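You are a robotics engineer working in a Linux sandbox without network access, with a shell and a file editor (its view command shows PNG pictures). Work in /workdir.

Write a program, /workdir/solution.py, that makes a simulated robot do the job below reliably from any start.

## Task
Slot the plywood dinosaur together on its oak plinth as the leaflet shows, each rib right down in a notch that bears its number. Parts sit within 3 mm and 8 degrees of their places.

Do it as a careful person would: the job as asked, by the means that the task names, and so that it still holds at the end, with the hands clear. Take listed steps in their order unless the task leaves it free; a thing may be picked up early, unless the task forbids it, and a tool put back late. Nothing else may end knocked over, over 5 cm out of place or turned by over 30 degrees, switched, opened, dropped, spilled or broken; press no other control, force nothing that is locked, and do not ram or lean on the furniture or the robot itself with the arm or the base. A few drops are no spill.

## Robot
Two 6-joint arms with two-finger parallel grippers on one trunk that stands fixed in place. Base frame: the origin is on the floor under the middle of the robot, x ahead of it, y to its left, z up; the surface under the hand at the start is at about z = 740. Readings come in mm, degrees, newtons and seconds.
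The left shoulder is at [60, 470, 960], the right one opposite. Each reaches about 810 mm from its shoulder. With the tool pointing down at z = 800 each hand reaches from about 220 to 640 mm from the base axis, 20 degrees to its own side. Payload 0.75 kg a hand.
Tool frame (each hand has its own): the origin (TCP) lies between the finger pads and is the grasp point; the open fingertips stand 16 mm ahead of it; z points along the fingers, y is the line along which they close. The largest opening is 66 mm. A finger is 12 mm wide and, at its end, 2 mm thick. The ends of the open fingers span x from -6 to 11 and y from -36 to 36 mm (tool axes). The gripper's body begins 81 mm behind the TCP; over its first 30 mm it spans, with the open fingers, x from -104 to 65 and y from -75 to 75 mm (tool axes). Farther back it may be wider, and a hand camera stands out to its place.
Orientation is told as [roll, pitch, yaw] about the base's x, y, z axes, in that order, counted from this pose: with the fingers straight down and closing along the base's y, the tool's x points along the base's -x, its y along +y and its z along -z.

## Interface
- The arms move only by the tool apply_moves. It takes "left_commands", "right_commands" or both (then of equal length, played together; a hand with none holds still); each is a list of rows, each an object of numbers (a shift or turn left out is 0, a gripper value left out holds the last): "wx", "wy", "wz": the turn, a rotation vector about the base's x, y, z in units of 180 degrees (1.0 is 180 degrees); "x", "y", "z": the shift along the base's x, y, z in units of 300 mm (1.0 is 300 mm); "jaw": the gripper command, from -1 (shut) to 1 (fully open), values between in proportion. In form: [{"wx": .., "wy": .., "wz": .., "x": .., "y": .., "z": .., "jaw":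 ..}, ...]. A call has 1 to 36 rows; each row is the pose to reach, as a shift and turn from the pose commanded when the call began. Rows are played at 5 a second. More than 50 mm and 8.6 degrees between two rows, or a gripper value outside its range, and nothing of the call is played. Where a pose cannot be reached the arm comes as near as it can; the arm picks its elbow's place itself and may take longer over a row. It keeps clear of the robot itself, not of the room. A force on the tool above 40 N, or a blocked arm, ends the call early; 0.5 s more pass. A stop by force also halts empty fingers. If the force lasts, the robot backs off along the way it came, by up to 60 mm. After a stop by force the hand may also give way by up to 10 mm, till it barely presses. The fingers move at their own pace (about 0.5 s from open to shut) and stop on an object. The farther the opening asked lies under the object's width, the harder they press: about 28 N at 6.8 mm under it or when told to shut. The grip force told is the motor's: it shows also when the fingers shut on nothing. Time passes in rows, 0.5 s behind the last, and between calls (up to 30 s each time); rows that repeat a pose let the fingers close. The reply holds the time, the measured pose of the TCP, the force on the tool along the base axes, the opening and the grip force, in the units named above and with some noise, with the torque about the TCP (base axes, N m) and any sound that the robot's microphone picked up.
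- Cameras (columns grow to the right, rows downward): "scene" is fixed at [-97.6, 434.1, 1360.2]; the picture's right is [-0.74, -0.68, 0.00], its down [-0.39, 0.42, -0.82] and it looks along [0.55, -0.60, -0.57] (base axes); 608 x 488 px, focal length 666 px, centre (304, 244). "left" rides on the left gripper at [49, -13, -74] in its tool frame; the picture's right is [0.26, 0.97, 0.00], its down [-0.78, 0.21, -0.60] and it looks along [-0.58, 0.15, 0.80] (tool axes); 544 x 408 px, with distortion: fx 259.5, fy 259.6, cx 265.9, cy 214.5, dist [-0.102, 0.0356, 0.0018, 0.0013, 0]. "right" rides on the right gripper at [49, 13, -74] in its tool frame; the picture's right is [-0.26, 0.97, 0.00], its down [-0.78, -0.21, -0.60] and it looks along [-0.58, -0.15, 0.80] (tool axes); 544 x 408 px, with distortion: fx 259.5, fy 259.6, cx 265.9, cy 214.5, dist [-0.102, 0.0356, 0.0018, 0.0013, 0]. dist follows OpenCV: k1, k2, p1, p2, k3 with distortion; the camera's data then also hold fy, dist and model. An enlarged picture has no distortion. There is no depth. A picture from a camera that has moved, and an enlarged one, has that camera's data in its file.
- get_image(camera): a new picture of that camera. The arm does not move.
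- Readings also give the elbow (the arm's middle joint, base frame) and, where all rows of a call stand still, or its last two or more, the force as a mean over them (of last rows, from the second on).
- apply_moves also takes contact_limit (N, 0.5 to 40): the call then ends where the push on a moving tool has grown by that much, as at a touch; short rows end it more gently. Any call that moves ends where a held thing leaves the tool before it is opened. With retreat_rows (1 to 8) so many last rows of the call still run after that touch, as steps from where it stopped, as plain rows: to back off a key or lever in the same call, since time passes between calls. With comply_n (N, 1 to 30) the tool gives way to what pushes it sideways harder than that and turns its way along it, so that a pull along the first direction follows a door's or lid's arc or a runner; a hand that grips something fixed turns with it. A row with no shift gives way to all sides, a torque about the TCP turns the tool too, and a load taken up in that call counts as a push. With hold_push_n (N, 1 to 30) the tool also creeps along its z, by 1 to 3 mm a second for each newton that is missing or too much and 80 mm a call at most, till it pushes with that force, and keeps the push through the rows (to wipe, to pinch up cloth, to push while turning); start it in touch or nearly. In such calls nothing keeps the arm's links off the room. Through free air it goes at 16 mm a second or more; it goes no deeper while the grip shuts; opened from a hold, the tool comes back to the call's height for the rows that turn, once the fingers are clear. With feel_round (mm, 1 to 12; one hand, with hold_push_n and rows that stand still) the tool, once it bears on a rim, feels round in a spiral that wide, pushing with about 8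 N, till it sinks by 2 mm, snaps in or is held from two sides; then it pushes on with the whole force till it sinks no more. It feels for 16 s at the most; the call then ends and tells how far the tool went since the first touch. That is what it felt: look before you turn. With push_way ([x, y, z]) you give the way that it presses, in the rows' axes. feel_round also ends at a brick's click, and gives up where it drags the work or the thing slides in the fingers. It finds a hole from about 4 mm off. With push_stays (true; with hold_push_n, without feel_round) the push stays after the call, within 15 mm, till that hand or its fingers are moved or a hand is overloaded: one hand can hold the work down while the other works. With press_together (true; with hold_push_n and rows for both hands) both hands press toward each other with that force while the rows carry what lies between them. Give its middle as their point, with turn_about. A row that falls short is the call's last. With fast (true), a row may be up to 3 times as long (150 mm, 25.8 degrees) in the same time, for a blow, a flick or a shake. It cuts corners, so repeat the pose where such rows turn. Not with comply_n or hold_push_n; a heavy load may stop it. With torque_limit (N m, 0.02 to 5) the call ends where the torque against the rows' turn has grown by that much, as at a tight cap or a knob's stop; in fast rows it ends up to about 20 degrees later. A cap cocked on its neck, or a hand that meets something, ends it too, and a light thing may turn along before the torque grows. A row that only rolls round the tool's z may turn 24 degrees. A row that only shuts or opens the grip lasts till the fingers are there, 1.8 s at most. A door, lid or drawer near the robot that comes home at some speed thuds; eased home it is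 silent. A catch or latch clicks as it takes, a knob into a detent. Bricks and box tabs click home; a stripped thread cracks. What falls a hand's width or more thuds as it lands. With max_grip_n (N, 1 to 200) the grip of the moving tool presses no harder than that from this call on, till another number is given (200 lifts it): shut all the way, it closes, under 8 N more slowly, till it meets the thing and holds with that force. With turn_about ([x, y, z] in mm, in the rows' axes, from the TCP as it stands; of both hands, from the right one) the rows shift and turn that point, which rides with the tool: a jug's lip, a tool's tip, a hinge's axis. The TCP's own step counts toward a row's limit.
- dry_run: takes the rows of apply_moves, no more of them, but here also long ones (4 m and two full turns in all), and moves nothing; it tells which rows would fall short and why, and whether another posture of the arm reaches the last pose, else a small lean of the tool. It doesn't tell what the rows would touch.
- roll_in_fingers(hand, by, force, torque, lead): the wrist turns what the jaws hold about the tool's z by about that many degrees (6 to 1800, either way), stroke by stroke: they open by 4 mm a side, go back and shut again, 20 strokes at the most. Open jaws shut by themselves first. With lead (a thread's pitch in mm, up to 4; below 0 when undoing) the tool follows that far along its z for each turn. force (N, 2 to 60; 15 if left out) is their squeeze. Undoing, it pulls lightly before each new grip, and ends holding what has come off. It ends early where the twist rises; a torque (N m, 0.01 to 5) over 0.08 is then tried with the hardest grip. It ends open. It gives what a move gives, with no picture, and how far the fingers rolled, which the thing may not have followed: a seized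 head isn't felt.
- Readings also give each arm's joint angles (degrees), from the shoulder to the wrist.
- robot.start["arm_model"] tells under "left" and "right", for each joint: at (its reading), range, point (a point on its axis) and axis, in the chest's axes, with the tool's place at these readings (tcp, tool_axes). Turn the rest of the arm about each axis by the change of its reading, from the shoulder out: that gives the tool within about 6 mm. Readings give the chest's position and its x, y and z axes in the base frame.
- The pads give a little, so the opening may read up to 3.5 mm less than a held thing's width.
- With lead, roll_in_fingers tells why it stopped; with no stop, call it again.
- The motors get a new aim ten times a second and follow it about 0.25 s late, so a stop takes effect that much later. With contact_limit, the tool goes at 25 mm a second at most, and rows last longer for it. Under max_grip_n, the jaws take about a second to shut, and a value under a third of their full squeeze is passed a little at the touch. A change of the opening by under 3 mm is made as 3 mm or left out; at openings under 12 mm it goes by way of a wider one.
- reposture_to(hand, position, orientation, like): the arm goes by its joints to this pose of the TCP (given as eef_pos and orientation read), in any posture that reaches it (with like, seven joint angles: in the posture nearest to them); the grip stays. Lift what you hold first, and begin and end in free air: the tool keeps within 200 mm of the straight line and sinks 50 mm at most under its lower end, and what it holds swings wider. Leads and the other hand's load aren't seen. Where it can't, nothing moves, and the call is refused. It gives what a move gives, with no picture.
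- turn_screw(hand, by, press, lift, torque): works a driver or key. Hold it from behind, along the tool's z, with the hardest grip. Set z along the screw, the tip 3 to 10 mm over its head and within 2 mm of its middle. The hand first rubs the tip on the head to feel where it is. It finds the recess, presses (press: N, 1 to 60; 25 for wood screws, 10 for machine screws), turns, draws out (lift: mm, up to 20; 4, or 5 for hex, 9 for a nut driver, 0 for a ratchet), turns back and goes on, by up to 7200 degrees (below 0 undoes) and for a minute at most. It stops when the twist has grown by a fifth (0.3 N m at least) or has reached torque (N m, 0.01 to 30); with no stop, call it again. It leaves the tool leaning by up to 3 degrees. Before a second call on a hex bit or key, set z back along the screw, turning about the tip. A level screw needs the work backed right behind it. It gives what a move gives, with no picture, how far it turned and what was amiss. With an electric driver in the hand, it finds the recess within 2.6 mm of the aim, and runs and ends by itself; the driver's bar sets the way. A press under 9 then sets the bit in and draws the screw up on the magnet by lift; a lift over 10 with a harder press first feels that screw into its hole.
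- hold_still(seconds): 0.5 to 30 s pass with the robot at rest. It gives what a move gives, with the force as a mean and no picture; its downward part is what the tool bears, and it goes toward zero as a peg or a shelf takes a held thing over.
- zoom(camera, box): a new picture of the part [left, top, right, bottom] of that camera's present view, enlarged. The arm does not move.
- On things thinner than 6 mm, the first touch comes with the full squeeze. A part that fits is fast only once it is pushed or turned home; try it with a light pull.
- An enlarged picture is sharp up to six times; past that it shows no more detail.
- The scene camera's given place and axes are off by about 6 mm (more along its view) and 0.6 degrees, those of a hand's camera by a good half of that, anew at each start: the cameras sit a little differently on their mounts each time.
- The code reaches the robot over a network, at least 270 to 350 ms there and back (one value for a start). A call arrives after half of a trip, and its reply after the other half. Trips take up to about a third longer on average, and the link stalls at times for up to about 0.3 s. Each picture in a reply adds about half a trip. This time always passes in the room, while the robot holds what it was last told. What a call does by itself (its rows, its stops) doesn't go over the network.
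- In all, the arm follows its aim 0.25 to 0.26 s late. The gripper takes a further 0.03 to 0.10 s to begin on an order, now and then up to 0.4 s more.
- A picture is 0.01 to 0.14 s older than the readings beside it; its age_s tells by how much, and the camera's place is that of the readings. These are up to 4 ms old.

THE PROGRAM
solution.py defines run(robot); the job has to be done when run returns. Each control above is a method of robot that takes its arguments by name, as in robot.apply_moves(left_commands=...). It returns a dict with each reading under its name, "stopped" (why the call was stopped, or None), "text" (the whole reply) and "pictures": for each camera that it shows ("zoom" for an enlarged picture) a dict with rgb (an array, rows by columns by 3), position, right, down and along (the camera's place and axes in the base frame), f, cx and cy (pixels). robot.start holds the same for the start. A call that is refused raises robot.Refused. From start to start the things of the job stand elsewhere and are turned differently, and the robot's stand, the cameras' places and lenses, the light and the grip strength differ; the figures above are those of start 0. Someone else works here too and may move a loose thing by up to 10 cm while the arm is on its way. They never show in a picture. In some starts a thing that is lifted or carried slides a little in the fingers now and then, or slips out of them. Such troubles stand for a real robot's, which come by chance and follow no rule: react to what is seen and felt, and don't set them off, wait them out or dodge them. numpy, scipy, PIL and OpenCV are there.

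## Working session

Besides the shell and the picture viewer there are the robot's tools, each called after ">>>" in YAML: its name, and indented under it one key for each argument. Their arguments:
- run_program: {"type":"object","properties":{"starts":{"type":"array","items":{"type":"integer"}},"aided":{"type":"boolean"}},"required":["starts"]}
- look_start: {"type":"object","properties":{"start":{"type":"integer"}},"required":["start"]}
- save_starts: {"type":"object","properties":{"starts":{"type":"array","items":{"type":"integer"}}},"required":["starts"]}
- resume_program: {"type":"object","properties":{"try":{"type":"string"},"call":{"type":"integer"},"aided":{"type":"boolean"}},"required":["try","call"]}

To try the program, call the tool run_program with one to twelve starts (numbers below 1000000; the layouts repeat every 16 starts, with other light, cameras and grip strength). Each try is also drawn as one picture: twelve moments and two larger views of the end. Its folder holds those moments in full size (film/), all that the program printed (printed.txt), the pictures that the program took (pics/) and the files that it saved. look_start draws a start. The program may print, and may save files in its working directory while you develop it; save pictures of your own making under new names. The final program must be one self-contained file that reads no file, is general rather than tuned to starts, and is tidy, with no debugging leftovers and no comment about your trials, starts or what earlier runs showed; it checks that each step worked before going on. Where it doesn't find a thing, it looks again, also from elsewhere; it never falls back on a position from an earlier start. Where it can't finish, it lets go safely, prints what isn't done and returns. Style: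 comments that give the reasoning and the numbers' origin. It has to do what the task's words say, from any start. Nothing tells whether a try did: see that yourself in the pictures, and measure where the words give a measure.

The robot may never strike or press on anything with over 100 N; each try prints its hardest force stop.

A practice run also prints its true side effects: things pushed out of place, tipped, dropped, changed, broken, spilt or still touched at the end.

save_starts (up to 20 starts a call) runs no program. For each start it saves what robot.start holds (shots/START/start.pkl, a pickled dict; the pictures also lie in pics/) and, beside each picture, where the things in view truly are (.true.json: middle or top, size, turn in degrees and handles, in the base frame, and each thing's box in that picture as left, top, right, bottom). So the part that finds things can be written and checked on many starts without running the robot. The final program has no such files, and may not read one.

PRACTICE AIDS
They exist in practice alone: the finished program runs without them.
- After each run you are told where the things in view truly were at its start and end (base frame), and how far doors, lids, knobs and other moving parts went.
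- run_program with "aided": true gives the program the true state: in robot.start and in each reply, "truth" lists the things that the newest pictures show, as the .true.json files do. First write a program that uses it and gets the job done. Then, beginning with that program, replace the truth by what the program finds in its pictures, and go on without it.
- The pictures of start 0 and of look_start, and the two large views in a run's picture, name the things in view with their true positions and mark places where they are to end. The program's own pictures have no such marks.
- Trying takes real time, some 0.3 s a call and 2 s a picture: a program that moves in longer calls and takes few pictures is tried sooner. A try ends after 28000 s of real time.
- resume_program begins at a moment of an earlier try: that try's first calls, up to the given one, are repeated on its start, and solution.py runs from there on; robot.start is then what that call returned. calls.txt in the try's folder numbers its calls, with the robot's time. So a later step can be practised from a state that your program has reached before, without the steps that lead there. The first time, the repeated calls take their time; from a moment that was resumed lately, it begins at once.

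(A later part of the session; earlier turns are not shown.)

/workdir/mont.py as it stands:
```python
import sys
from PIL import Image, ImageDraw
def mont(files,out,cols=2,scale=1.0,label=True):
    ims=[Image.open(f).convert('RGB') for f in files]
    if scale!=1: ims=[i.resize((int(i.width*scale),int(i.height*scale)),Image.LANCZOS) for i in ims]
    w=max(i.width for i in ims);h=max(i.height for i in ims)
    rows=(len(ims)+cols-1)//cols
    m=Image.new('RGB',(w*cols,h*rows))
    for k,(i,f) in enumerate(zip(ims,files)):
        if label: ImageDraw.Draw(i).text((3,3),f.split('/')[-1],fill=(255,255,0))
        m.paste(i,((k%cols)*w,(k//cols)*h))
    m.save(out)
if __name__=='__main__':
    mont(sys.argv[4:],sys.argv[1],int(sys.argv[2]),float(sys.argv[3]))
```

>>> run_program:
  starts: [182,183,184,185,186,187,188,189,190,191,192,193]

```text
start 182: the program ran to its end; ended at 1588 s after 771 calls; force stops 0; side effects: none; picture: runs/059_start182/film.png
truly, at the start (base frame, mm): oak plinth middle [371.0, -173.0, 751.0], turned 101.0 degrees; leg frame middle [535.0, 155.0, 796.0], turned 0.0 degrees; leg frame middle [535.0, -495.0, 796.0], turned 0.0 degrees; dinosaur backbone middle [515.0, -179.0, 785.0], turned -90.0 degrees; size one rib middle [325.0, 155.0, 778.0], turned 0.0 degrees; size two rib middle [295.0, -495.0, 783.0], turned 0.0 degrees; size three rib middle [415.0, 155.0, 787.0], turned 0.0 degrees; size four rib middle [385.0, -495.0, 792.0], turned 0.0 degrees; size five rib middle [385.0, 155.0, 796.0], turned 0.0 degrees; size six rib middle [505.0, -495.0, 801.0], turned 0.0 degrees; size seven rib middle [475.0, 155.0, 805.0], turned 0.0 degrees; size seven rib middle [445.0, -495.0, 805.0], turned 0.0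 degrees; size six rib middle [505.0, 155.0, 801.0], turned 0.0 degrees; size five rib middle [475.0, -495.0, 796.0], turned 0.0 degrees; size four rib middle [445.0, 155.0, 792.0], turned 0.0 degrees; size three rib middle [415.0, -495.0, 787.0], turned 0.0 degrees
truly, at the end (base frame, mm): oak plinth middle [371.0, -173.0, 751.0], turned 101.0 degrees; leg frame middle [357.0, -108.0, 800.0], turned 101.0 degrees; leg frame middle [383.0, -238.0, 800.0], turned -79.0 degrees; dinosaur backbone middle [372.0, -182.0, 843.0], turned -79.0 degrees; size one rib middle [342.0, -33.0, 840.0], turned -79.0 degrees; size two rib middle [394.0, -292.0, 844.0], turned -78.0 degrees; size three rib middle [351.0, -76.0, 849.0], turned -78.0 degrees; size four rib middle [386.0, -248.0, 856.0], turned -78.0 degrees; size five rib middle [360.0, -119.0, 862.0], turned -78.0 degrees; size six rib middle [377.0, -205.0, 867.0], turned -78.0 degrees; size seven rib middle [368.0, -162.0, 869.0], turned -78.0 degrees; size seven rib middle [372.0, -184.0, 869.0], turned -78.0 degrees; size six rib middle [364.0, -141.0, 867.0], turned -78.0 degrees; size five rib middle [381.0, -227.0, 862.0], turned -78.0 degrees; size four rib middle [355.0, -98.0, 856.0], turned -78.0 degrees; size three rib middle [390.0, -270.0, 849.0], turned -78.0 degrees
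The dinosaur is complete.

start 183: the program ran to its end; ended at 1515 s after 730 calls; force stops 0; side effects: none; picture: runs/059_start183/film.png
truly, at the start (base frame, mm): oak plinth middle [359.0, -318.0, 751.0], turned -108.0 degrees; leg frame middle [585.0, 5.0, 796.0], turned 0.0 degrees; leg frame middle [585.0, -645.0, 796.0], turned 0.0 degrees; dinosaur backbone middle [565.0, -329.0, 785.0], turned -90.0 degrees; size one rib middle [375.0, 5.0, 778.0], turned 0.0 degrees; size two rib middle [345.0, -645.0, 783.0], turned 0.0 degrees; size three rib middle [465.0, 5.0, 787.0], turned 0.0 degrees; size four rib middle [435.0, -645.0, 792.0], turned 0.0 degrees; size five rib middle [435.0, 5.0, 796.0], turned 0.0 degrees; size six rib middle [555.0, -645.0, 801.0], turned 0.0 degrees; size seven rib middle [525.0, 5.0, 805.0], turned 0.0 degrees; size seven rib middle [495.0, -645.0, 805.0], turned 0.0 degrees; size six rib middle [555.0, 5.0, 801.0], turned 0.0 degrees; size five rib middle [525.0, -645.0, 796.0], turned 0.0 degrees; size four rib middle [495.0, 5.0, 792.0], turned 0.0 degrees; size three rib middle [465.0, -645.0, 787.0], turned 0.0 degrees
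truly, at the end (base frame, mm): oak plinth middle [359.0, -318.0, 751.0], turned -108.0 degrees; leg frame middle [380.0, -255.0, 800.0], turned 72.0 degrees; leg frame middle [338.0, -380.0, 800.0], turned -108.0 degrees; dinosaur backbone middle [356.0, -327.0, 843.0], turned -108.0 degrees; size one rib middle [403.0, -182.0, 840.0], turned -108.0 degrees; size two rib middle [321.0, -433.0, 844.0], turned -108.0 degrees; size three rib middle [390.0, -224.0, 849.0], turned -108.0 degrees; size four rib middle [335.0, -391.0, 856.0], turned -107.0 degrees; size five rib middle [376.0, -266.0, 862.0], turned -108.0 degrees; size six rib middle [349.0, -349.0, 867.0], turned -107.0 degrees; size seven rib middle [362.0, -307.0, 869.0], turned -108.0 degrees; size seven rib middle [355.0, -328.0, 869.0], turned -108.0 degrees; size six rib middle [369.0, -286.0, 867.0], turned -108.0 degrees; size five rib middle [342.0, -370.0, 862.0], turned -107.0 degrees; size four rib middle [383.0, -245.0, 856.0], turned -108.0 degrees; size three rib middle [328.0, -412.0, 849.0], turned -108.0 degrees
Setback: the rib 6 has slid too far in the fingers.
The dinosaur is complete.

start 184: the program ran to its end; ended at 1566 s after 782 calls; force stops 0; side effects: none; picture: runs/059_start184/film.png
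truly, at the start (base frame, mm): oak plinth middle [429.0, -284.0, 751.0], turned -71.0 degrees; leg frame middle [635.0, 55.0, 796.0], turned 0.0 degrees; leg frame middle [635.0, -595.0, 796.0], turned 0.0 degrees; dinosaur backbone middle [615.0, -279.0, 785.0], turned -90.0 degrees; size one rib middle [425.0, 55.0, 778.0], turned 0.0 degrees; size two rib middle [395.0, -595.0, 783.0], turned 0.0 degrees; size three rib middle [515.0, 55.0, 787.0], turned 0.0 degrees; size four rib middle [485.0, -595.0, 792.0], turned 0.0 degrees; size five rib middle [485.0, 55.0, 796.0], turned 0.0 degrees; size six rib middle [605.0, -595.0, 801.0], turned 0.0 degrees; size seven rib middle [575.0, 55.0, 805.0], turned 0.0 degrees; size seven rib middle [545.0, -595.0, 805.0], turned 0.0 degrees; size six rib middle [605.0, 55.0, 801.0], turned 0.0 degrees; size five rib middle [575.0, -595.0, 796.0], turned 0.0 degrees; size four rib middle [545.0, 55.0, 792.0], turned 0.0 degrees; size three rib middle [515.0, -595.0, 787.0], turned 0.0 degrees
truly, at the end (base frame, mm): oak plinth middle [429.0, -284.0, 751.0], turned -71.0 degrees; leg frame middle [408.0, -222.0, 800.0], turned 109.0 degrees; leg frame middle [451.0, -347.0, 800.0], turned 109.0 degrees; dinosaur backbone middle [432.0, -293.0, 843.0], turned -71.0 degrees; size one rib middle [382.0, -149.0, 840.0], turned -71.0 degrees; size two rib middle [468.0, -399.0, 844.0], turned -71.0 degrees; size three rib middle [397.0, -191.0, 849.0], turned -71.0 degrees; size four rib middle [454.0, -357.0, 856.0], turned -70.0 degrees; size five rib middle [411.0, -232.0, 862.0], turned -71.0 degrees; size six rib middle [440.0, -316.0, 867.0], turned 109.0 degrees; size seven rib middle [433.0, -295.0, 869.0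], turned -71.0 degrees; size seven rib middle [426.0, -274.0, 869.0], turned -71.0 degrees; size six rib middle [418.0, -253.0, 867.0], turned -71.0 degrees; size five rib middle [447.0, -336.0, 862.0], turned -71.0 degrees; size four rib middle [404.0, -212.0, 856.0], turned -71.0 degrees; size three rib middle [461.0, -378.0, 849.0], turned -71.0 degrees
Setback: the rib 7 sticks 6 mm over its seat.
The dinosaur is complete.

start 185: the program ran to its end; ended at 1497 s after 753 calls; force stops 0; side effects: none; picture: runs/059_start185/film.png
truly, at the start (base frame, mm): oak plinth middle [464.0, -330.0, 751.0], turned 76.0 degrees; leg frame middle [635.0, 55.0, 796.0], turned 0.0 degrees; leg frame middle [635.0, -595.0, 796.0], turned 0.0 degrees; dinosaur backbone middle [615.0, -279.0, 785.0], turned -90.0 degrees; size one rib middle [425.0, 55.0, 778.0], turned 0.0 degrees; size two rib middle [395.0, -595.0, 783.0], turned 0.0 degrees; size three rib middle [515.0, 55.0, 787.0], turned 0.0 degrees; size four rib middle [485.0, -595.0, 792.0], turned 0.0 degrees; size five rib middle [485.0, 55.0, 796.0], turned 0.0 degrees; size six rib middle [605.0, -595.0, 801.0], turned 0.0 degrees; size seven rib middle [575.0, 55.0, 805.0], turned 0.0 degrees; size seven rib middle [545.0, -595.0, 805.0], turned 0.0 degrees; size six rib middle [605.0, 55.0, 801.0], turned 0.0 degrees; size five rib middle [575.0, -595.0, 796.0], turned 0.0 degrees; size four rib middle [545.0, 55.0, 792.0], turned 0.0 degrees; size three rib middle [515.0, -595.0, 787.0], turned 0.0 degrees
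truly, at the end (base frame, mm): oak plinth middle [464.0, -330.0, 751.0], turned 76.0 degrees; leg frame middle [480.0, -267.0, 800.0], turned 76.0 degrees; leg frame middle [448.0, -395.0, 800.0], turned 76.0 degrees; dinosaur backbone middle [461.0, -340.0, 843.0], turned -104.0 degrees; size one rib middle [499.0, -192.0, 840.0], turned -104.0 degrees; size two rib middle [434.0, -448.0, 844.0], turned -104.0 degrees; size three rib middle [488.0, -235.0, 849.0], turned -105.0 degrees; size four rib middle [444.0, -405.0, 856.0], turned -104.0 degrees; size five rib middle [450.0, -384.0, 862.0], turned -105.0 degrees; size six rib middle [472.0, -299.0, 867.0], turned 76.0 degrees; size seven rib middle [461.0, -342.0, 869.0], turned -104.0 degrees; size seven rib middle [466.0, -320.0, 869.0], turned -105.0 degrees; size six rib middle [455.0, -363.0, 867.0], turned -105.0 degrees; size five rib middle [477.0, -277.0, 862.0], turned -105.0 degrees; size four rib middle [483.0, -256.0, 856.0], turned -105.0 degrees; size three rib middle [439.0, -427.0, 849.0], turned -104.0 degrees
The dinosaur is complete.

start 186: the program ran to its end; ended at 1504 s after 738 calls; force stops 0; side effects: none; picture: runs/059_start186/film.png
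truly, at the start (base frame, mm): oak plinth middle [395.0, -280.0, 751.0], turned -71.0 degrees; leg frame middle [585.0, 5.0, 796.0], turned 0.0 degrees; leg frame middle [585.0, -645.0, 796.0], turned 0.0 degrees; dinosaur backbone middle [565.0, -329.0, 785.0], turned -90.0 degrees; size one rib middle [375.0, 5.0, 778.0], turned 0.0 degrees; size two rib middle [345.0, -645.0, 783.0], turned 0.0 degrees; size three rib middle [465.0, 5.0, 787.0], turned 0.0 degrees; size four rib middle [435.0, -645.0, 792.0], turned 0.0 degrees; size five rib middle [435.0, 5.0, 796.0], turned 0.0 degrees; size six rib middle [555.0, -645.0, 801.0], turned 0.0 degrees; size seven rib middle [525.0, 5.0, 805.0], turned 0.0 degrees; size seven rib middle [495.0, -645.0, 805.0], turned 0.0 degrees; size six rib middle [555.0, 5.0, 801.0], turned 0.0 degrees; size five rib middle [525.0, -645.0, 796.0], turned 0.0 degrees; size four rib middle [495.0, 5.0, 792.0], turned 0.0 degrees; size three rib middle [465.0, -645.0, 787.0], turned 0.0 degrees
truly, at the end (base frame, mm): oak plinth middle [395.0, -280.0, 751.0], turned -71.0 degrees; leg frame middle [374.0, -217.0, 800.0], turned 109.0 degrees; leg frame middle [416.0, -342.0, 800.0], turned -72.0 degrees; dinosaur backbone middle [398.0, -289.0, 843.0], turned -72.0 degrees; size one rib middle [350.0, -144.0, 840.0], turned -72.0 degrees; size two rib middle [433.0, -394.0, 844.0], turned 109.0 degrees; size three rib middle [364.0, -186.0, 849.0], turned -72.0 degrees; size four rib middle [419.0, -353.0, 856.0], turned 109.0 degrees; size five rib middle [378.0, -227.0, 862.0], turned -71.0 degrees; size six rib middle [406.0, -311.0, 867.0], turned 108.0 degrees; size seven rib middle [392.0, -269.0, 869.0], turned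 -72.0 degrees; size seven rib middle [399.0, -290.0, 869.0], turned 108.0 degrees; size six rib middle [385.0, -248.0, 867.0], turned -71.0 degrees; size five rib middle [413.0, -332.0, 862.0], turned 109.0 degrees; size four rib middle [371.0, -207.0, 856.0], turned -72.0 degrees; size three rib middle [427.0, -373.0, 849.0], turned -72.0 degrees
The dinosaur is complete.

start 187: the program ran to its end; ended at 1643 s after 787 calls; force stops 0; side effects: none; picture: runs/059_start187/film.png
truly, at the start (base frame, mm): oak plinth middle [383.0, -271.0, 751.0], turned 66.0 degrees; leg frame middle [585.0, 5.0, 796.0], turned 0.0 degrees; leg frame middle [585.0, -645.0, 796.0], turned 0.0 degrees; dinosaur backbone middle [565.0, -329.0, 785.0], turned -90.0 degrees; size one rib middle [375.0, 5.0, 778.0], turned 0.0 degrees; size two rib middle [345.0, -645.0, 783.0], turned 0.0 degrees; size three rib middle [465.0, 5.0, 787.0], turned 0.0 degrees; size four rib middle [435.0, -645.0, 792.0], turned 0.0 degrees; size five rib middle [435.0, 5.0, 796.0], turned 0.0 degrees; size six rib middle [555.0, -645.0, 801.0], turned 0.0 degrees; size seven rib middle [525.0, 5.0, 805.0], turned 0.0 degrees; size seven rib middle [495.0, -645.0, 805.0], turned 0.0 degrees; size six rib middle [555.0, 5.0, 801.0], turned 0.0 degrees; size five rib middle [525.0, -645.0, 796.0], turned 0.0 degrees; size four rib middle [495.0, 5.0, 792.0], turned 0.0 degrees; size three rib middle [465.0, -645.0, 787.0], turned 0.0 degrees
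truly, at the end (base frame, mm): oak plinth middle [383.0, -271.0, 751.0], turned 66.0 degrees; leg frame middle [409.0, -211.0, 800.0], turned 66.0 degrees; leg frame middle [356.0, -332.0, 800.0], turned 66.0 degrees; dinosaur backbone middle [379.0, -280.0, 843.0], turned -113.0 degrees; size one rib middle [440.0, -141.0, 840.0], turned -114.0 degrees; size two rib middle [335.0, -383.0, 844.0], turned -113.0 degrees; size three rib middle [422.0, -181.0, 849.0], turned -113.0 degrees; size four rib middle [352.0, -342.0, 856.0], turned -113.0 degrees; size five rib middle [405.0, -221.0, 862.0], turned -113.0 degrees; size six rib middle [370.0, -302.0, 867.0], turned -113.0 degrees; size seven rib middle [387.0, -262.0, 869.0], turned -113.0 degrees; size seven rib middle [379.0, -282.0, 869.0], turned -113.0 degrees; size six rib middle [396.0, -241.0, 867.0], turned -113.0 degrees; size five rib middle [361.0, -322.0, 862.0], turned -113.0 degrees; size four rib middle [413.0, -201.0, 856.0], turned -113.0 degrees; size three rib middle [343.0, -363.0, 849.0], turned -113.0 degrees
Setback: the fingers do not get round the leg frame.
Setback: the rib 5 sticks 5 mm over its seat.
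Setback: the rib 6 has slid too far in the fingers.
The dinosaur is complete.

start 188: the program ran to its end; ended at 1571 s after 779 calls; force stops 0; side effects: none; picture: runs/059_start188/film.png
truly, at the start (base frame, mm): oak plinth middle [380.0, -114.0, 751.0], turned -70.0 degrees; leg frame middle [535.0, 155.0, 796.0], turned 0.0 degrees; dinosaur backbone middle [515.0, -179.0, 785.0], turned -90.0 degrees; size one rib middle [325.0, 155.0, 778.0], turned 0.0 degrees; size two rib middle [295.0, -495.0, 783.0], turned 0.0 degrees; size three rib middle [415.0, 155.0, 787.0], turned 0.0 degrees; size four rib middle [385.0, -495.0, 792.0], turned 0.0 degrees; size five rib middle [385.0, 155.0, 796.0], turned 0.0 degrees; size six rib middle [505.0, -495.0, 801.0], turned 0.0 degrees; size seven rib middle [475.0, 155.0, 805.0], turned 0.0 degrees; size seven rib middle [445.0, -495.0, 805.0], turned 0.0 degrees; size six rib middle [505.0, 155.0, 801.0], turned 0.0 degrees; size five rib middle [475.0, -495.0, 796.0], turned 0.0 degrees; size four rib middle [445.0, 155.0, 792.0], turned 0.0 degrees; size three rib middle [415.0, -495.0, 787.0], turned 0.0 degrees; size two rib middle [355.0, 155.0, 783.0], turned 0.0 degrees
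truly, at the end (base frame, mm): oak plinth middle [380.0, -114.0, 751.0], turned -70.0 degrees; leg frame middle [357.0, -52.0, 800.0], turned 110.0 degrees; leg frame middle [403.0, -176.0, 800.0], turned 110.0 degrees; dinosaur backbone middle [383.0, -122.0, 843.0], turned -70.0 degrees; size one rib middle [331.0, 21.0, 840.0], turned 110.0 degrees; size two rib middle [422.0, -227.0, 844.0], turned -69.0 degrees; size three rib middle [345.0, -21.0, 849.0], turned 110.0 degrees; size four rib middle [406.0, -186.0, 856.0], turned -70.0 degrees; size five rib middle [361.0, -62.0, 862.0], turned -70.0 degrees; size six rib middle [391.0, -145.0, 867.0], turned -70.0 degrees; size seven rib middle [376.0, -103.0, 869.0], turned -70.0 degrees; size seven rib middle [383.0, -124.0, 869.0], turned -70.0 degrees; size six rib middle [369.0, -83.0, 867.0], turned -70.0 degrees; size five rib middle [399.0, -165.0, 862.0], turned -69.0 degrees; size four rib middle [353.0, -41.0, 856.0], turned -70.0 degrees; size three rib middle [414.0, -207.0, 849.0], turned -69.0 degrees
The dinosaur is complete.

start 189: the program ran to its end; ended at 1698 s after 821 calls; force stops 0; side effects: none; picture: runs/059_start189/film.png
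truly, at the start (base frame, mm): oak plinth middle [428.0, -310.0, 751.0], turned -99.0 degrees; leg frame middle [635.0, 55.0, 796.0], turned 0.0 degrees; leg frame middle [635.0, -595.0, 796.0], turned 0.0 degrees; dinosaur backbone middle [615.0, -279.0, 785.0], turned -90.0 degrees; size one rib middle [425.0, 55.0, 778.0], turned 0.0 degrees; size two rib middle [395.0, -595.0, 783.0], turned 0.0 degrees; size three rib middle [515.0, 55.0, 787.0], turned 0.0 degrees; size four rib middle [485.0, -595.0, 792.0], turned 0.0 degrees; size five rib middle [485.0, 55.0, 796.0], turned 0.0 degrees; size six rib middle [605.0, -595.0, 801.0], turned 0.0 degrees; size seven rib middle [575.0, 55.0, 805.0], turned 0.0 degrees; size seven rib middle [545.0, -595.0, 805.0], turned 0.0 degrees; size six rib middle [605.0, 55.0, 801.0], turned 0.0 degrees; size five rib middle [575.0, -595.0, 796.0], turned 0.0 degrees; size four rib middle [545.0, 55.0, 792.0], turned 0.0 degrees; size three rib middle [515.0, -595.0, 787.0], turned 0.0 degrees
truly, at the end (base frame, mm): oak plinth middle [428.0, -310.0, 751.0], turned -99.0 degrees; leg frame middle [438.0, -244.0, 800.0], turned 81.0 degrees; leg frame middle [417.0, -375.0, 800.0], turned 81.0 degrees; dinosaur backbone middle [426.0, -319.0, 843.0], turned -99.0 degrees; size one rib middle [449.0, -168.0, 840.0], turned -99.0 degrees; size two rib middle [409.0, -429.0, 844.0], turned -99.0 degrees; size three rib middle [442.0, -212.0, 849.0], turned -99.0 degrees; size four rib middle [416.0, -385.0, 856.0], turned -98.0 degrees; size five rib middle [436.0, -255.0, 862.0], turned -99.0 degrees; size six rib middle [432.0, -277.0, 867.0], turned 81.0 degrees; size seven rib middle [426.0, -320.0, 869.0], turned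 -98.0 degrees; size seven rib middle [429.0, -299.0, 869.0], turned -99.0 degrees; size six rib middle [423.0, -342.0, 867.0], turned -98.0 degrees; size five rib middle [419.0, -364.0, 862.0], turned -98.0 degrees; size four rib middle [439.0, -233.0, 856.0], turned -99.0 degrees; size three rib middle [413.0, -407.0, 849.0], turned -98.0 degrees
Setback: the fingers do not get round the rib 1.
Setback: the rib 6 has slid too far in the fingers.
The dinosaur is complete.

start 190: the program ran to its end; ended at 1457 s after 730 calls; force stops 0; side effects: none; picture: runs/059_start190/film.png
truly, at the start (base frame, mm): oak plinth middle [380.0, -139.0, 751.0], turned -77.0 degrees; leg frame middle [535.0, 155.0, 796.0], turned 0.0 degrees; leg frame middle [535.0, -495.0, 796.0], turned 0.0 degrees; dinosaur backbone middle [515.0, -179.0, 785.0], turned -90.0 degrees; size one rib middle [325.0, 155.0, 778.0], turned 0.0 degrees; size two rib middle [295.0, -495.0, 783.0], turned 0.0 degrees; size three rib middle [415.0, 155.0, 787.0], turned 0.0 degrees; size four rib middle [385.0, -495.0, 792.0], turned 0.0 degrees; size five rib middle [385.0, 155.0, 796.0], turned 0.0 degrees; size six rib middle [505.0, -495.0, 801.0], turned 0.0 degrees; size seven rib middle [475.0, 155.0, 805.0], turned 0.0 degrees; size seven rib middle [445.0, -495.0, 805.0], turned 0.0 degrees; size six rib middle [505.0, 155.0, 801.0], turned 0.0 degrees; size five rib middle [475.0, -495.0, 796.0], turned 0.0 degrees; size four rib middle [445.0, 155.0, 792.0], turned 0.0 degrees; size three rib middle [415.0, -495.0, 787.0], turned 0.0 degrees
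truly, at the end (base frame, mm): oak plinth middle [380.0, -139.0, 751.0], turned -77.0 degrees; leg frame middle [365.0, -75.0, 800.0], turned 103.0 degrees; leg frame middle [394.0, -204.0, 800.0], turned -77.0 degrees; dinosaur backbone middle [382.0, -149.0, 843.0], turned -77.0 degrees; size one rib middle [349.0, 0.0, 840.0], turned -78.0 degrees; size two rib middle [406.0, -257.0, 844.0], turned 102.0 degrees; size three rib middle [358.0, -43.0, 849.0], turned -77.0 degrees; size four rib middle [396.0, -215.0, 856.0], turned 102.0 degrees; size five rib middle [368.0, -86.0, 862.0], turned -78.0 degrees; size six rib middle [387.0, -172.0, 867.0], turned 102.0 degrees; size seven rib middle [377.0, -129.0, 869.0], turned -78.0 degrees; size seven rib middle [382.0, -150.0, 869.0], turned 102.0 degrees; size six rib middle [372.0, -107.0, 867.0], turned -78.0 degrees; size five rib middle [391.0, -193.0, 862.0], turned 102.0 degrees; size four rib middle [363.0, -64.0, 856.0], turned -78.0 degrees; size three rib middle [401.0, -236.0, 849.0], turned -77.0 degrees
The dinosaur is complete.

start 191: the program ran to its end; ended at 1523 s after 746 calls; force stops 0; side effects: none; picture: runs/059_start191/film.png
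truly, at the start (base frame, mm): oak plinth middle [366.0, -133.0, 751.0], turned -78.0 degrees; leg frame middle [585.0, 105.0, 796.0], turned 0.0 degrees; leg frame middle [585.0, -545.0, 796.0], turned 0.0 degrees; dinosaur backbone middle [565.0, -229.0, 785.0], turned -90.0 degrees; size one rib middle [375.0, 105.0, 778.0], turned 0.0 degrees; size two rib middle [345.0, -545.0, 783.0], turned 0.0 degrees; size three rib middle [465.0, 105.0, 787.0], turned 0.0 degrees; size four rib middle [435.0, -545.0, 792.0], turned 0.0 degrees; size five rib middle [435.0, 105.0, 796.0], turned 0.0 degrees; size six rib middle [555.0, -545.0, 801.0], turned 0.0 degrees; size seven rib middle [525.0, 105.0, 805.0], turned 0.0 degrees; size seven rib middle [495.0, -545.0, 805.0], turned 0.0 degrees; size six rib middle [555.0, 105.0, 801.0], turned 0.0 degrees; size five rib middle [525.0, -545.0, 796.0], turned 0.0 degrees; size four rib middle [495.0, 105.0, 792.0], turned 0.0 degrees; size three rib middle [465.0, -545.0, 787.0], turned 0.0 degrees
truly, at the end (base frame, mm): oak plinth middle [366.0, -133.0, 751.0], turned -78.0 degrees; leg frame middle [353.0, -68.0, 800.0], turned 102.0 degrees; leg frame middle [380.0, -198.0, 800.0], turned 102.0 degrees; dinosaur backbone middle [368.0, -142.0, 843.0], turned -78.0 degrees; size one rib middle [337.0, 7.0, 840.0], turned -78.0 degrees; size two rib middle [391.0, -252.0, 844.0], turned 102.0 degrees; size three rib middle [346.0, -36.0, 849.0], turned 102.0 degrees; size four rib middle [382.0, -209.0, 856.0], turned 101.0 degrees; size five rib middle [355.0, -79.0, 862.0], turned -79.0 degrees; size six rib middle [373.0, -165.0, 867.0], turned 101.0 degrees; size seven rib middle [364.0, -122.0, 869.0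], turned -79.0 degrees; size seven rib middle [369.0, -144.0, 869.0], turned 101.0 degrees; size six rib middle [360.0, -101.0, 867.0], turned -78.0 degrees; size five rib middle [378.0, -187.0, 862.0], turned 102.0 degrees; size four rib middle [351.0, -58.0, 856.0], turned -78.0 degrees; size three rib middle [386.0, -230.0, 849.0], turned -78.0 degrees
The dinosaur is complete.

start 192: the program ran to its end; ended at 1537 s after 726 calls; force stops 0; side effects: none; picture: runs/059_start192/film.png
truly, at the start (base frame, mm): oak plinth middle [410.0, -139.0, 751.0], turned 90.0 degrees; leg frame middle [535.0, 155.0, 796.0], turned 0.0 degrees; leg frame middle [535.0, -495.0, 796.0], turned 0.0 degrees; dinosaur backbone middle [515.0, -179.0, 785.0], turned -90.0 degrees; size one rib middle [325.0, 155.0, 778.0], turned 0.0 degrees; size two rib middle [295.0, -495.0, 783.0], turned 0.0 degrees; size three rib middle [415.0, 155.0, 787.0], turned 0.0 degrees; size four rib middle [385.0, -495.0, 792.0], turned 0.0 degrees; size five rib middle [385.0, 155.0, 796.0], turned 0.0 degrees; size six rib middle [505.0, -495.0, 801.0], turned 0.0 degrees; size seven rib middle [475.0, 155.0, 805.0], turned 0.0 degrees; size seven rib middle [445.0, -495.0, 805.0], turned 0.0 degrees; size six rib middle [505.0, 155.0, 801.0], turned 0.0 degrees; size five rib middle [475.0, -495.0, 796.0], turned 0.0 degrees; size four rib middle [445.0, 155.0, 792.0], turned 0.0 degrees; size three rib middle [415.0, -495.0, 787.0], turned 0.0 degrees
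truly, at the end (base frame, mm): oak plinth middle [410.0, -139.0, 751.0], turned 90.0 degrees; leg frame middle [410.0, -73.0, 800.0], turned 90.0 degrees; leg frame middle [410.0, -205.0, 800.0], turned 90.0 degrees; dinosaur backbone middle [410.0, -149.0, 843.0], turned -90.0 degrees; size one rib middle [411.0, 4.0, 840.0], turned -91.0 degrees; size two rib middle [410.0, -260.0, 844.0], turned -90.0 degrees; size three rib middle [410.0, -40.0, 849.0], turned 90.0 degrees; size four rib middle [410.0, -216.0, 856.0], turned -90.0 degrees; size five rib middle [410.0, -84.0, 862.0], turned -90.0 degrees; size six rib middle [410.0, -172.0, 867.0], turned -90.0 degrees; size seven rib middle [410.0, -128.0, 869.0], turned -90.0 degrees; size seven rib middle [410.0, -150.0, 869.0], turned -90.0 degrees; size six rib middle [410.0, -106.0, 867.0], turned -89.0 degrees; size five rib middle [410.0, -194.0, 862.0], turned -90.0 degrees; size four rib middle [410.0, -62.0, 856.0], turned -90.0 degrees; size three rib middle [410.0, -238.0, 849.0], turned 90.0 degrees
The dinosaur is complete.

start 193: the program ran to its end; ended at 1463 s after 716 calls; force stops 0; side effects: none; picture: runs/059_start193/film.png
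truly, at the start (base frame, mm): oak plinth middle [404.0, -183.0, 751.0], turned -88.0 degrees; leg frame middle [535.0, 105.0, 796.0], turned 0.0 degrees; leg frame middle [535.0, -545.0, 796.0], turned 0.0 degrees; dinosaur backbone middle [515.0, -229.0, 785.0], turned -90.0 degrees; size one rib middle [325.0, 105.0, 778.0], turned 0.0 degrees; size two rib middle [295.0, -545.0, 783.0], turned 0.0 degrees; size three rib middle [415.0, 105.0, 787.0], turned 0.0 degrees; size four rib middle [385.0, -545.0, 792.0], turned 0.0 degrees; size five rib middle [385.0, 105.0, 796.0], turned 0.0 degrees; size six rib middle [505.0, -545.0, 801.0], turned 0.0 degrees; size seven rib middle [475.0, 105.0, 805.0], turned 0.0 degrees; size seven rib middle [445.0, -545.0, 805.0], turned 0.0 degrees; size six rib middle [505.0, 105.0, 801.0], turned 0.0 degrees; size five rib middle [475.0, -545.0, 796.0], turned 0.0 degrees; size four rib middle [445.0, 105.0, 792.0], turned 0.0 degrees; size three rib middle [415.0, -545.0, 787.0], turned 0.0 degrees
truly, at the end (base frame, mm): oak plinth middle [404.0, -183.0, 751.0], turned -88.0 degrees; leg frame middle [402.0, -117.0, 800.0], turned 92.0 degrees; leg frame middle [407.0, -249.0, 800.0], turned 92.0 degrees; dinosaur backbone middle [405.0, -193.0, 843.0], turned -88.0 degrees; size one rib middle [398.0, -41.0, 840.0], turned -88.0 degrees; size two rib middle [409.0, -304.0, 844.0], turned -87.0 degrees; size three rib middle [400.0, -85.0, 849.0], turned -88.0 degrees; size four rib middle [407.0, -260.0, 856.0], turned -88.0 degrees; size five rib middle [402.0, -129.0, 862.0], turned -88.0 degrees; size six rib middle [406.0, -217.0, 867.0], turned -88.0 degrees; size seven rib middle [404.0, -172.0, 869.0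], turned -88.0 degrees; size seven rib middle [405.0, -194.0, 869.0], turned -88.0 degrees; size six rib middle [403.0, -150.0, 867.0], turned -88.0 degrees; size five rib middle [407.0, -238.0, 862.0], turned -88.0 degrees; size four rib middle [401.0, -107.0, 856.0], turned -88.0 degrees; size three rib middle [409.0, -283.0, 849.0], turned -88.0 degrees
The dinosaur is complete.
```

```bash
cd /workdir; cmp solution.py tidy_059.py && echo same; ls runs/059_start182/film; for s in $(seq 182 193); do ls runs/059_start$s/pics/*zoom.png | sort -t/ -k4 -n | tail -4 | tr '\n' ' '; echo; done | head -3
```

```text
same
00_0s.png
01_38s.png
02_96s.png
03_180s.png
04_261s.png
05_362s.png
06_552s.png
07_764s.png
08_943s.png
09_1104s.png
10_1365s.png
11_1588s.png
runs/059_start182/pics/822_zoom.png runs/059_start182/pics/824_zoom.png runs/059_start182/pics/826_zoom.png runs/059_start182/pics/828_zoom.png 
runs/059_start183/pics/765_zoom.png runs/059_start183/pics/781_zoom.png runs/059_start183/pics/784_zoom.png runs/059_start183/pics/786_zoom.png 
runs/059_start184/pics/834_zoom.png runs/059_start184/pics/836_zoom.png runs/059_start184/pics/838_zoom.png runs/059_start184/pics/840_zoom.png 
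```

View /workdir/runs/059_start187/film.png

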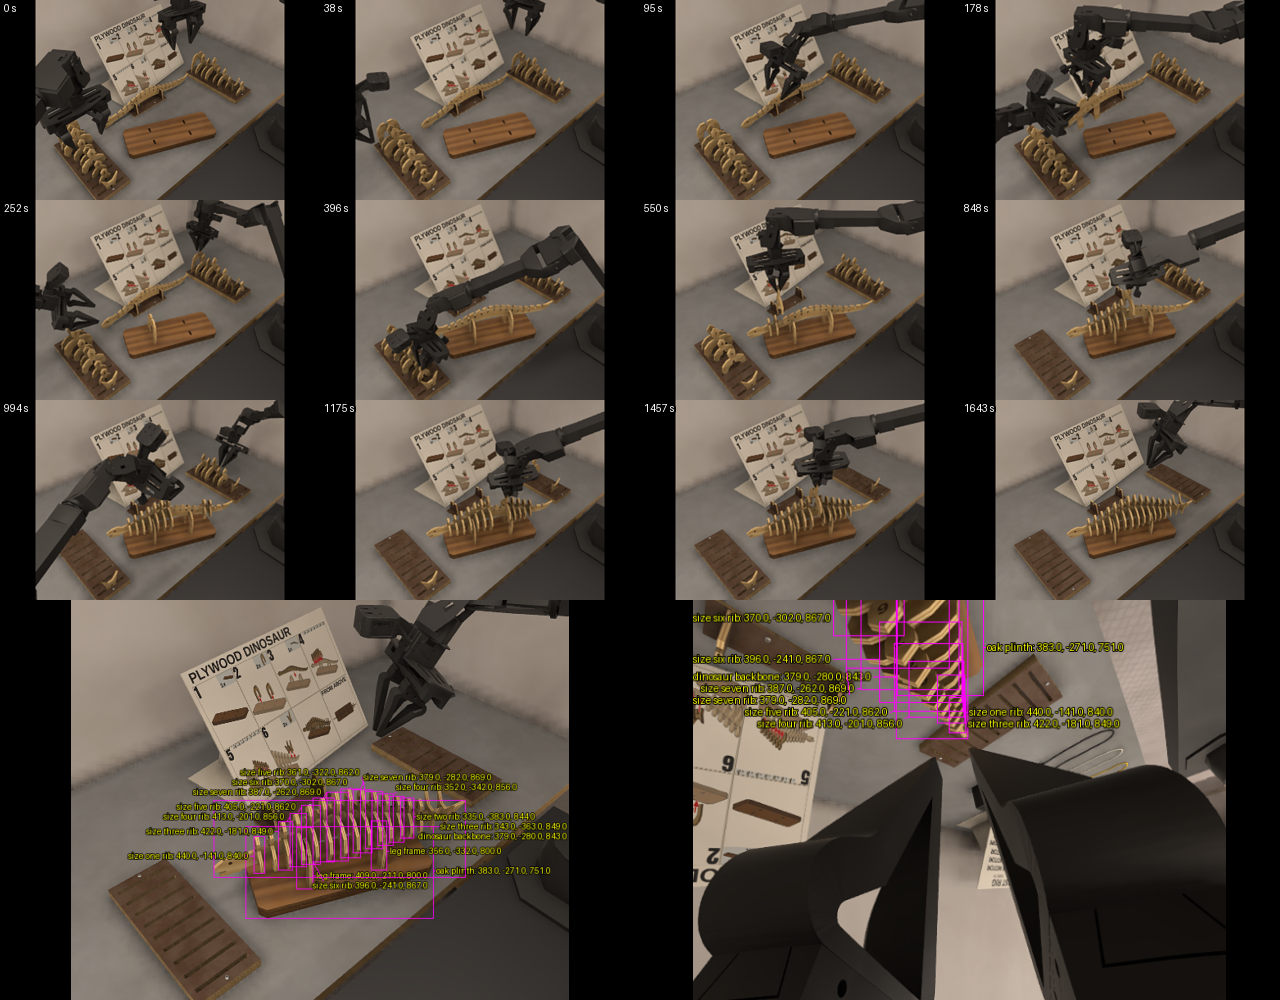

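```bash
cd /workdir; F=""; G=""; for s in $(seq 182 193); do f=$(ls runs/059_start$s/pics/*zoom.png | sort -t/ -k4 -n | tail -1); cp $f /tmp/t$s.png; F="$F /tmp/t$s.png"; g=$(ls runs/059_start$s/pics/*zoom.png | sort -t/ -k4 -n | tail -4 | head -1); cp $g /tmp/h$s.png; G="$G /tmp/h$s.png"; done; python3 mont.py /tmp/tails.jpg 4 0.9 $F; python3 mont.py /tmp/heads.jpg 4 0.9 $G
```

```text
(no output)
```

View /tmp/tails.jpg

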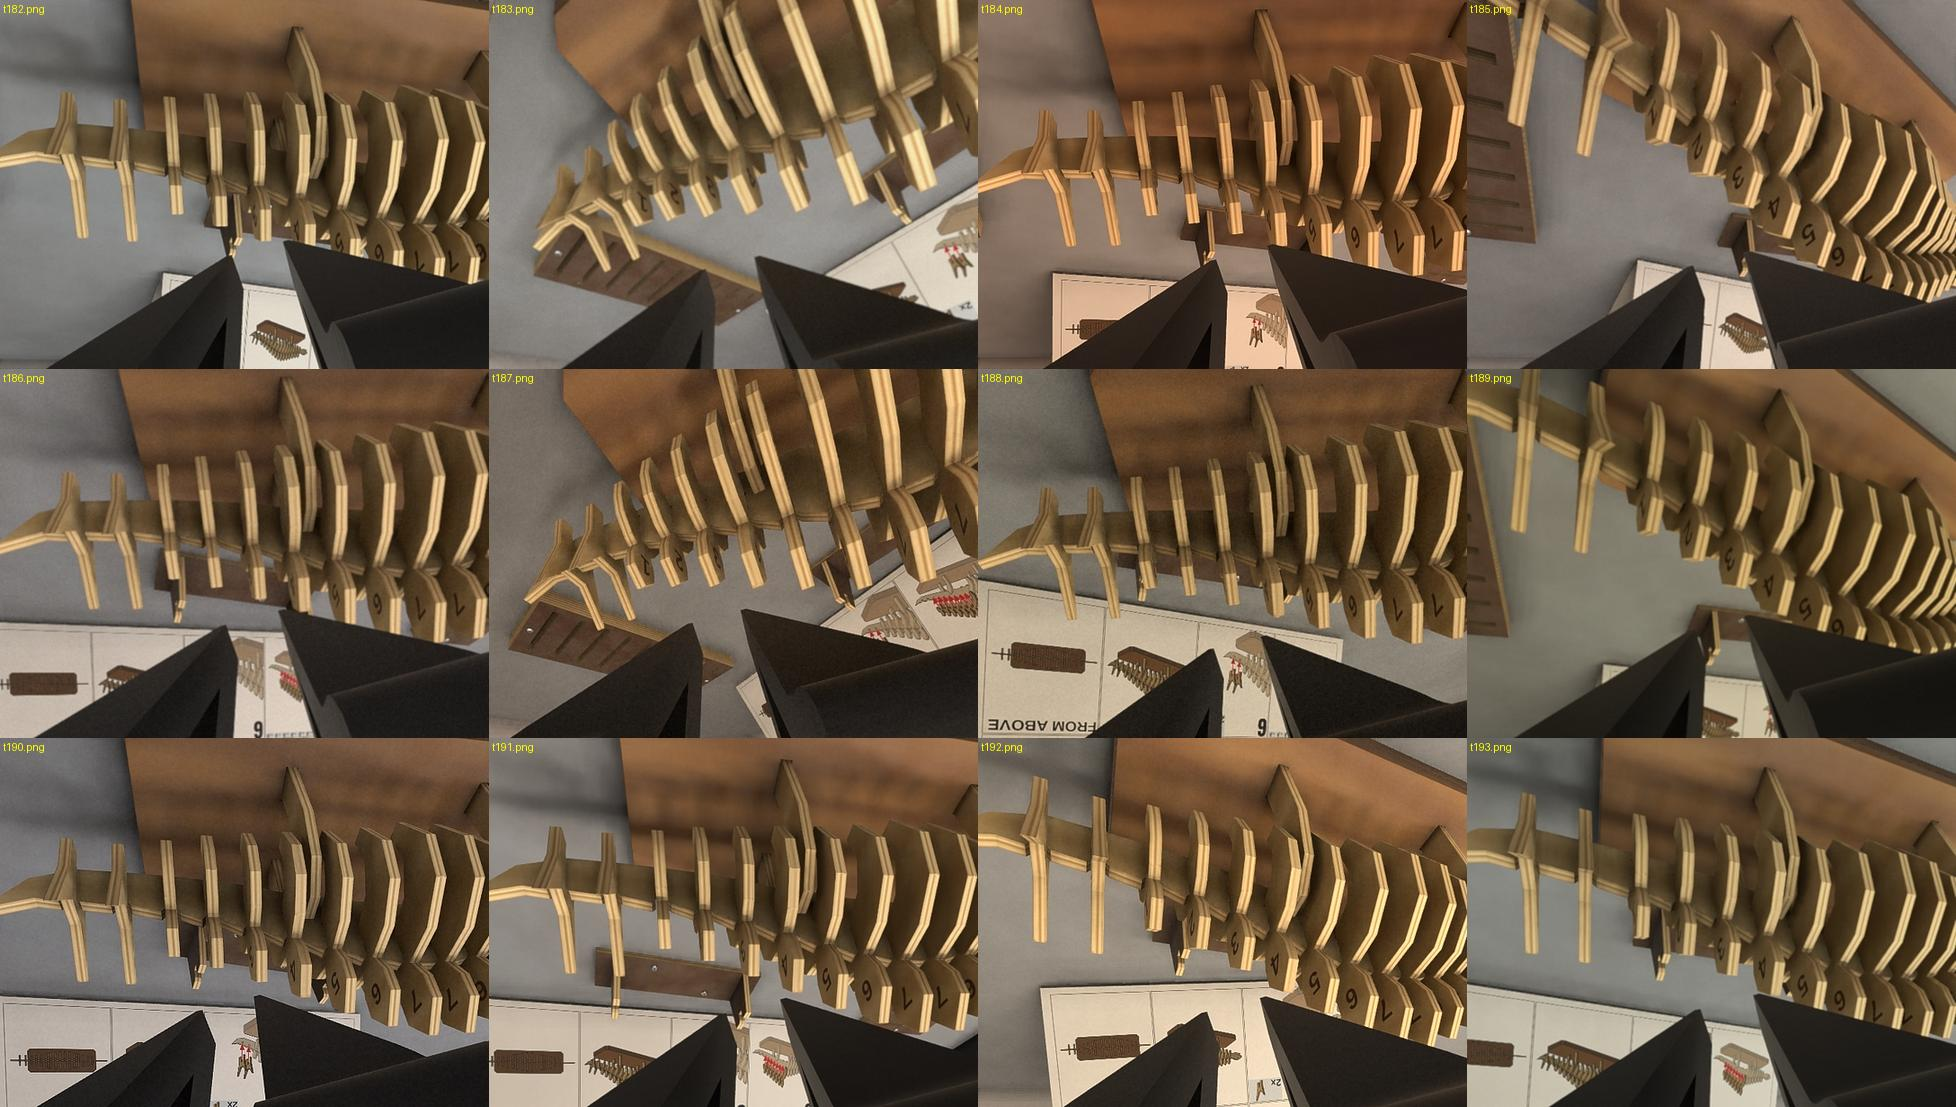

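View /tmp/heads.jpg

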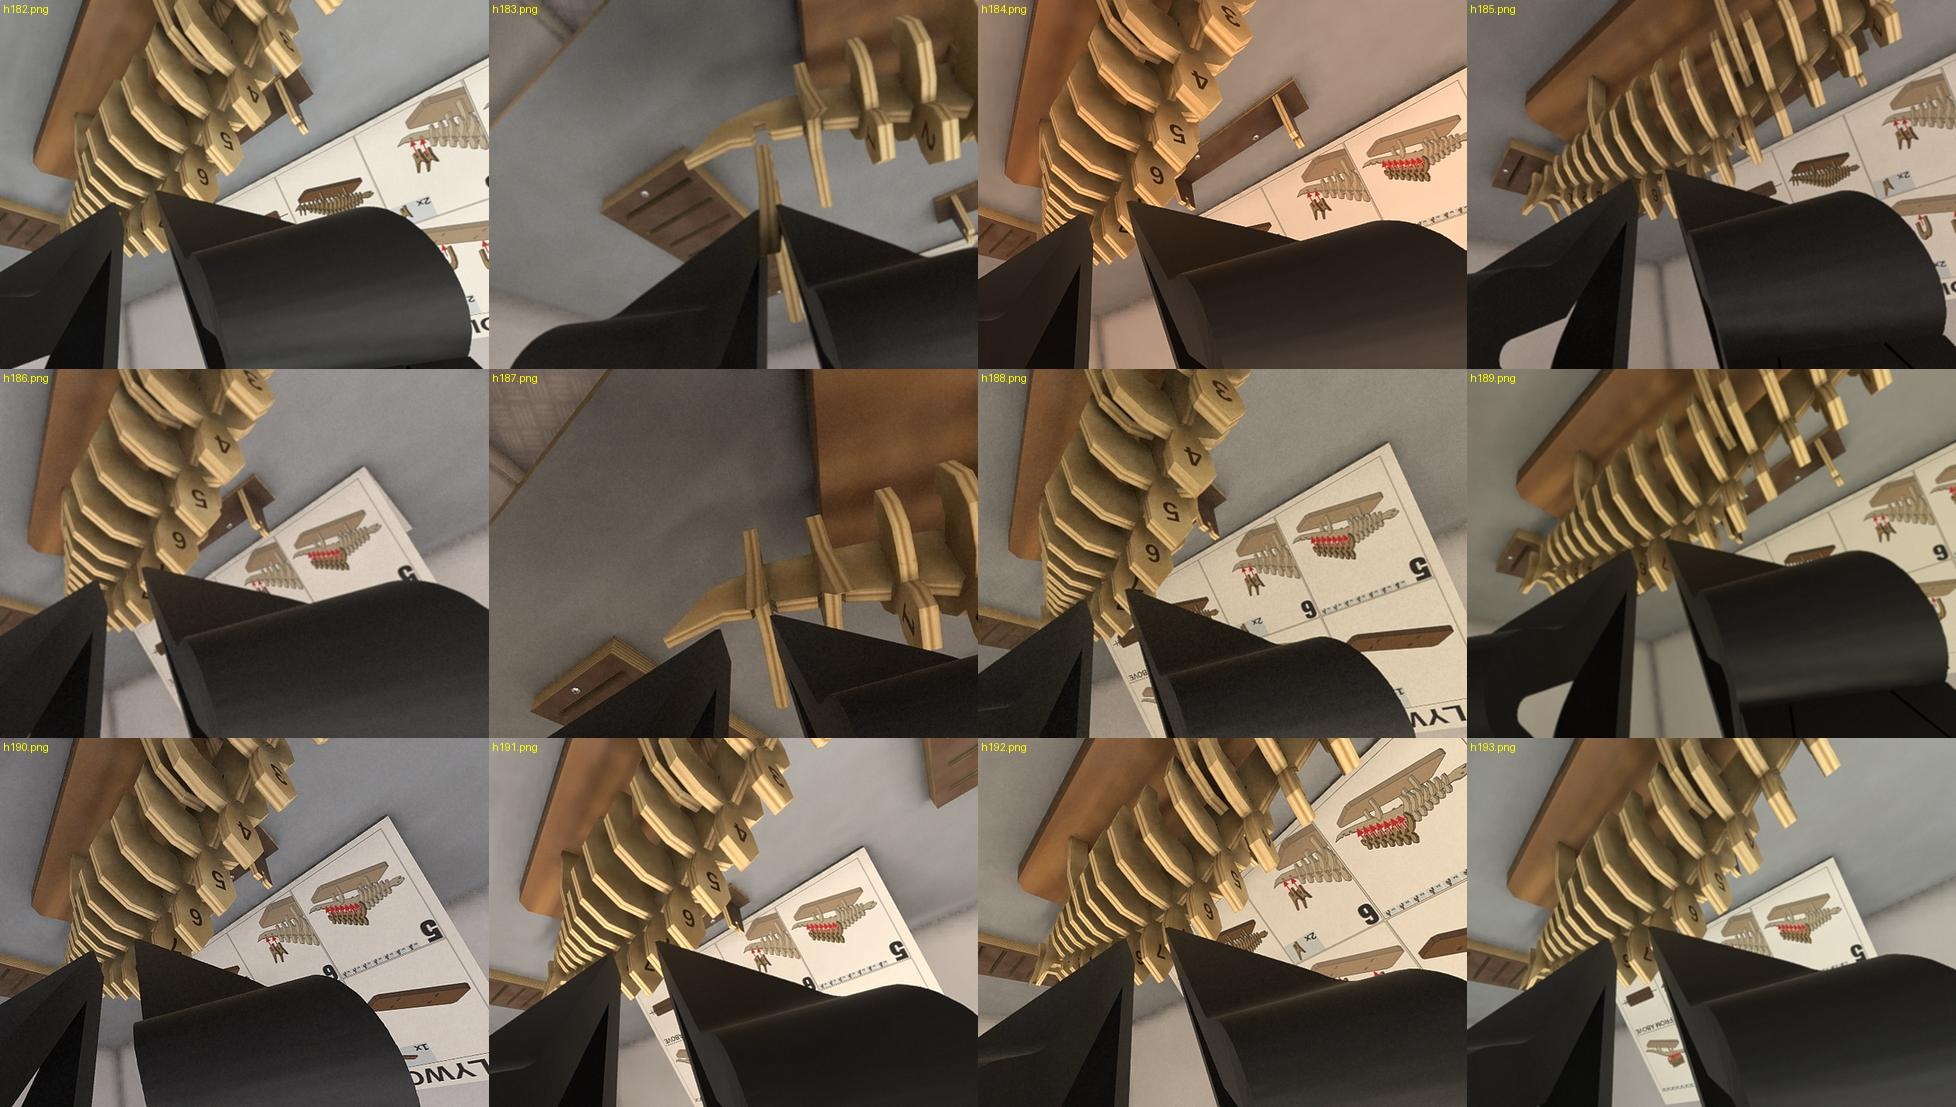

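```bash
cd /workdir; python3 - <<'E'
import glob,cv2,numpy as np
ims=[]
for s in range(182,194):
    im=cv2.imread(sorted(glob.glob('runs/059_start%d/film/11_*'%s))[0]); h,w=im.shape[:2]
    im=cv2.resize(im[int(.22*h):int(.88*h),int(.12*w):int(.92*w)],(640,424),interpolation=cv2.INTER_CUBIC)
    cv2.putText(im,str(s),(5,20),0,.7,(0,255,255),2); ims.append(im)
cv2.imwrite('/tmp/ends.jpg',np.vstack([np.hstack(ims[i:i+3]) for i in range(0,12,3)]),[1,92])
E
grep -n "#" solution.py | grep -i "start [0-9]\|trial\|earlier run\|try [0-9]\|debug\|TODO" ; cmp solution.py tidy_059.py && echo final-is-tested
```

```text
final-is-tested
```

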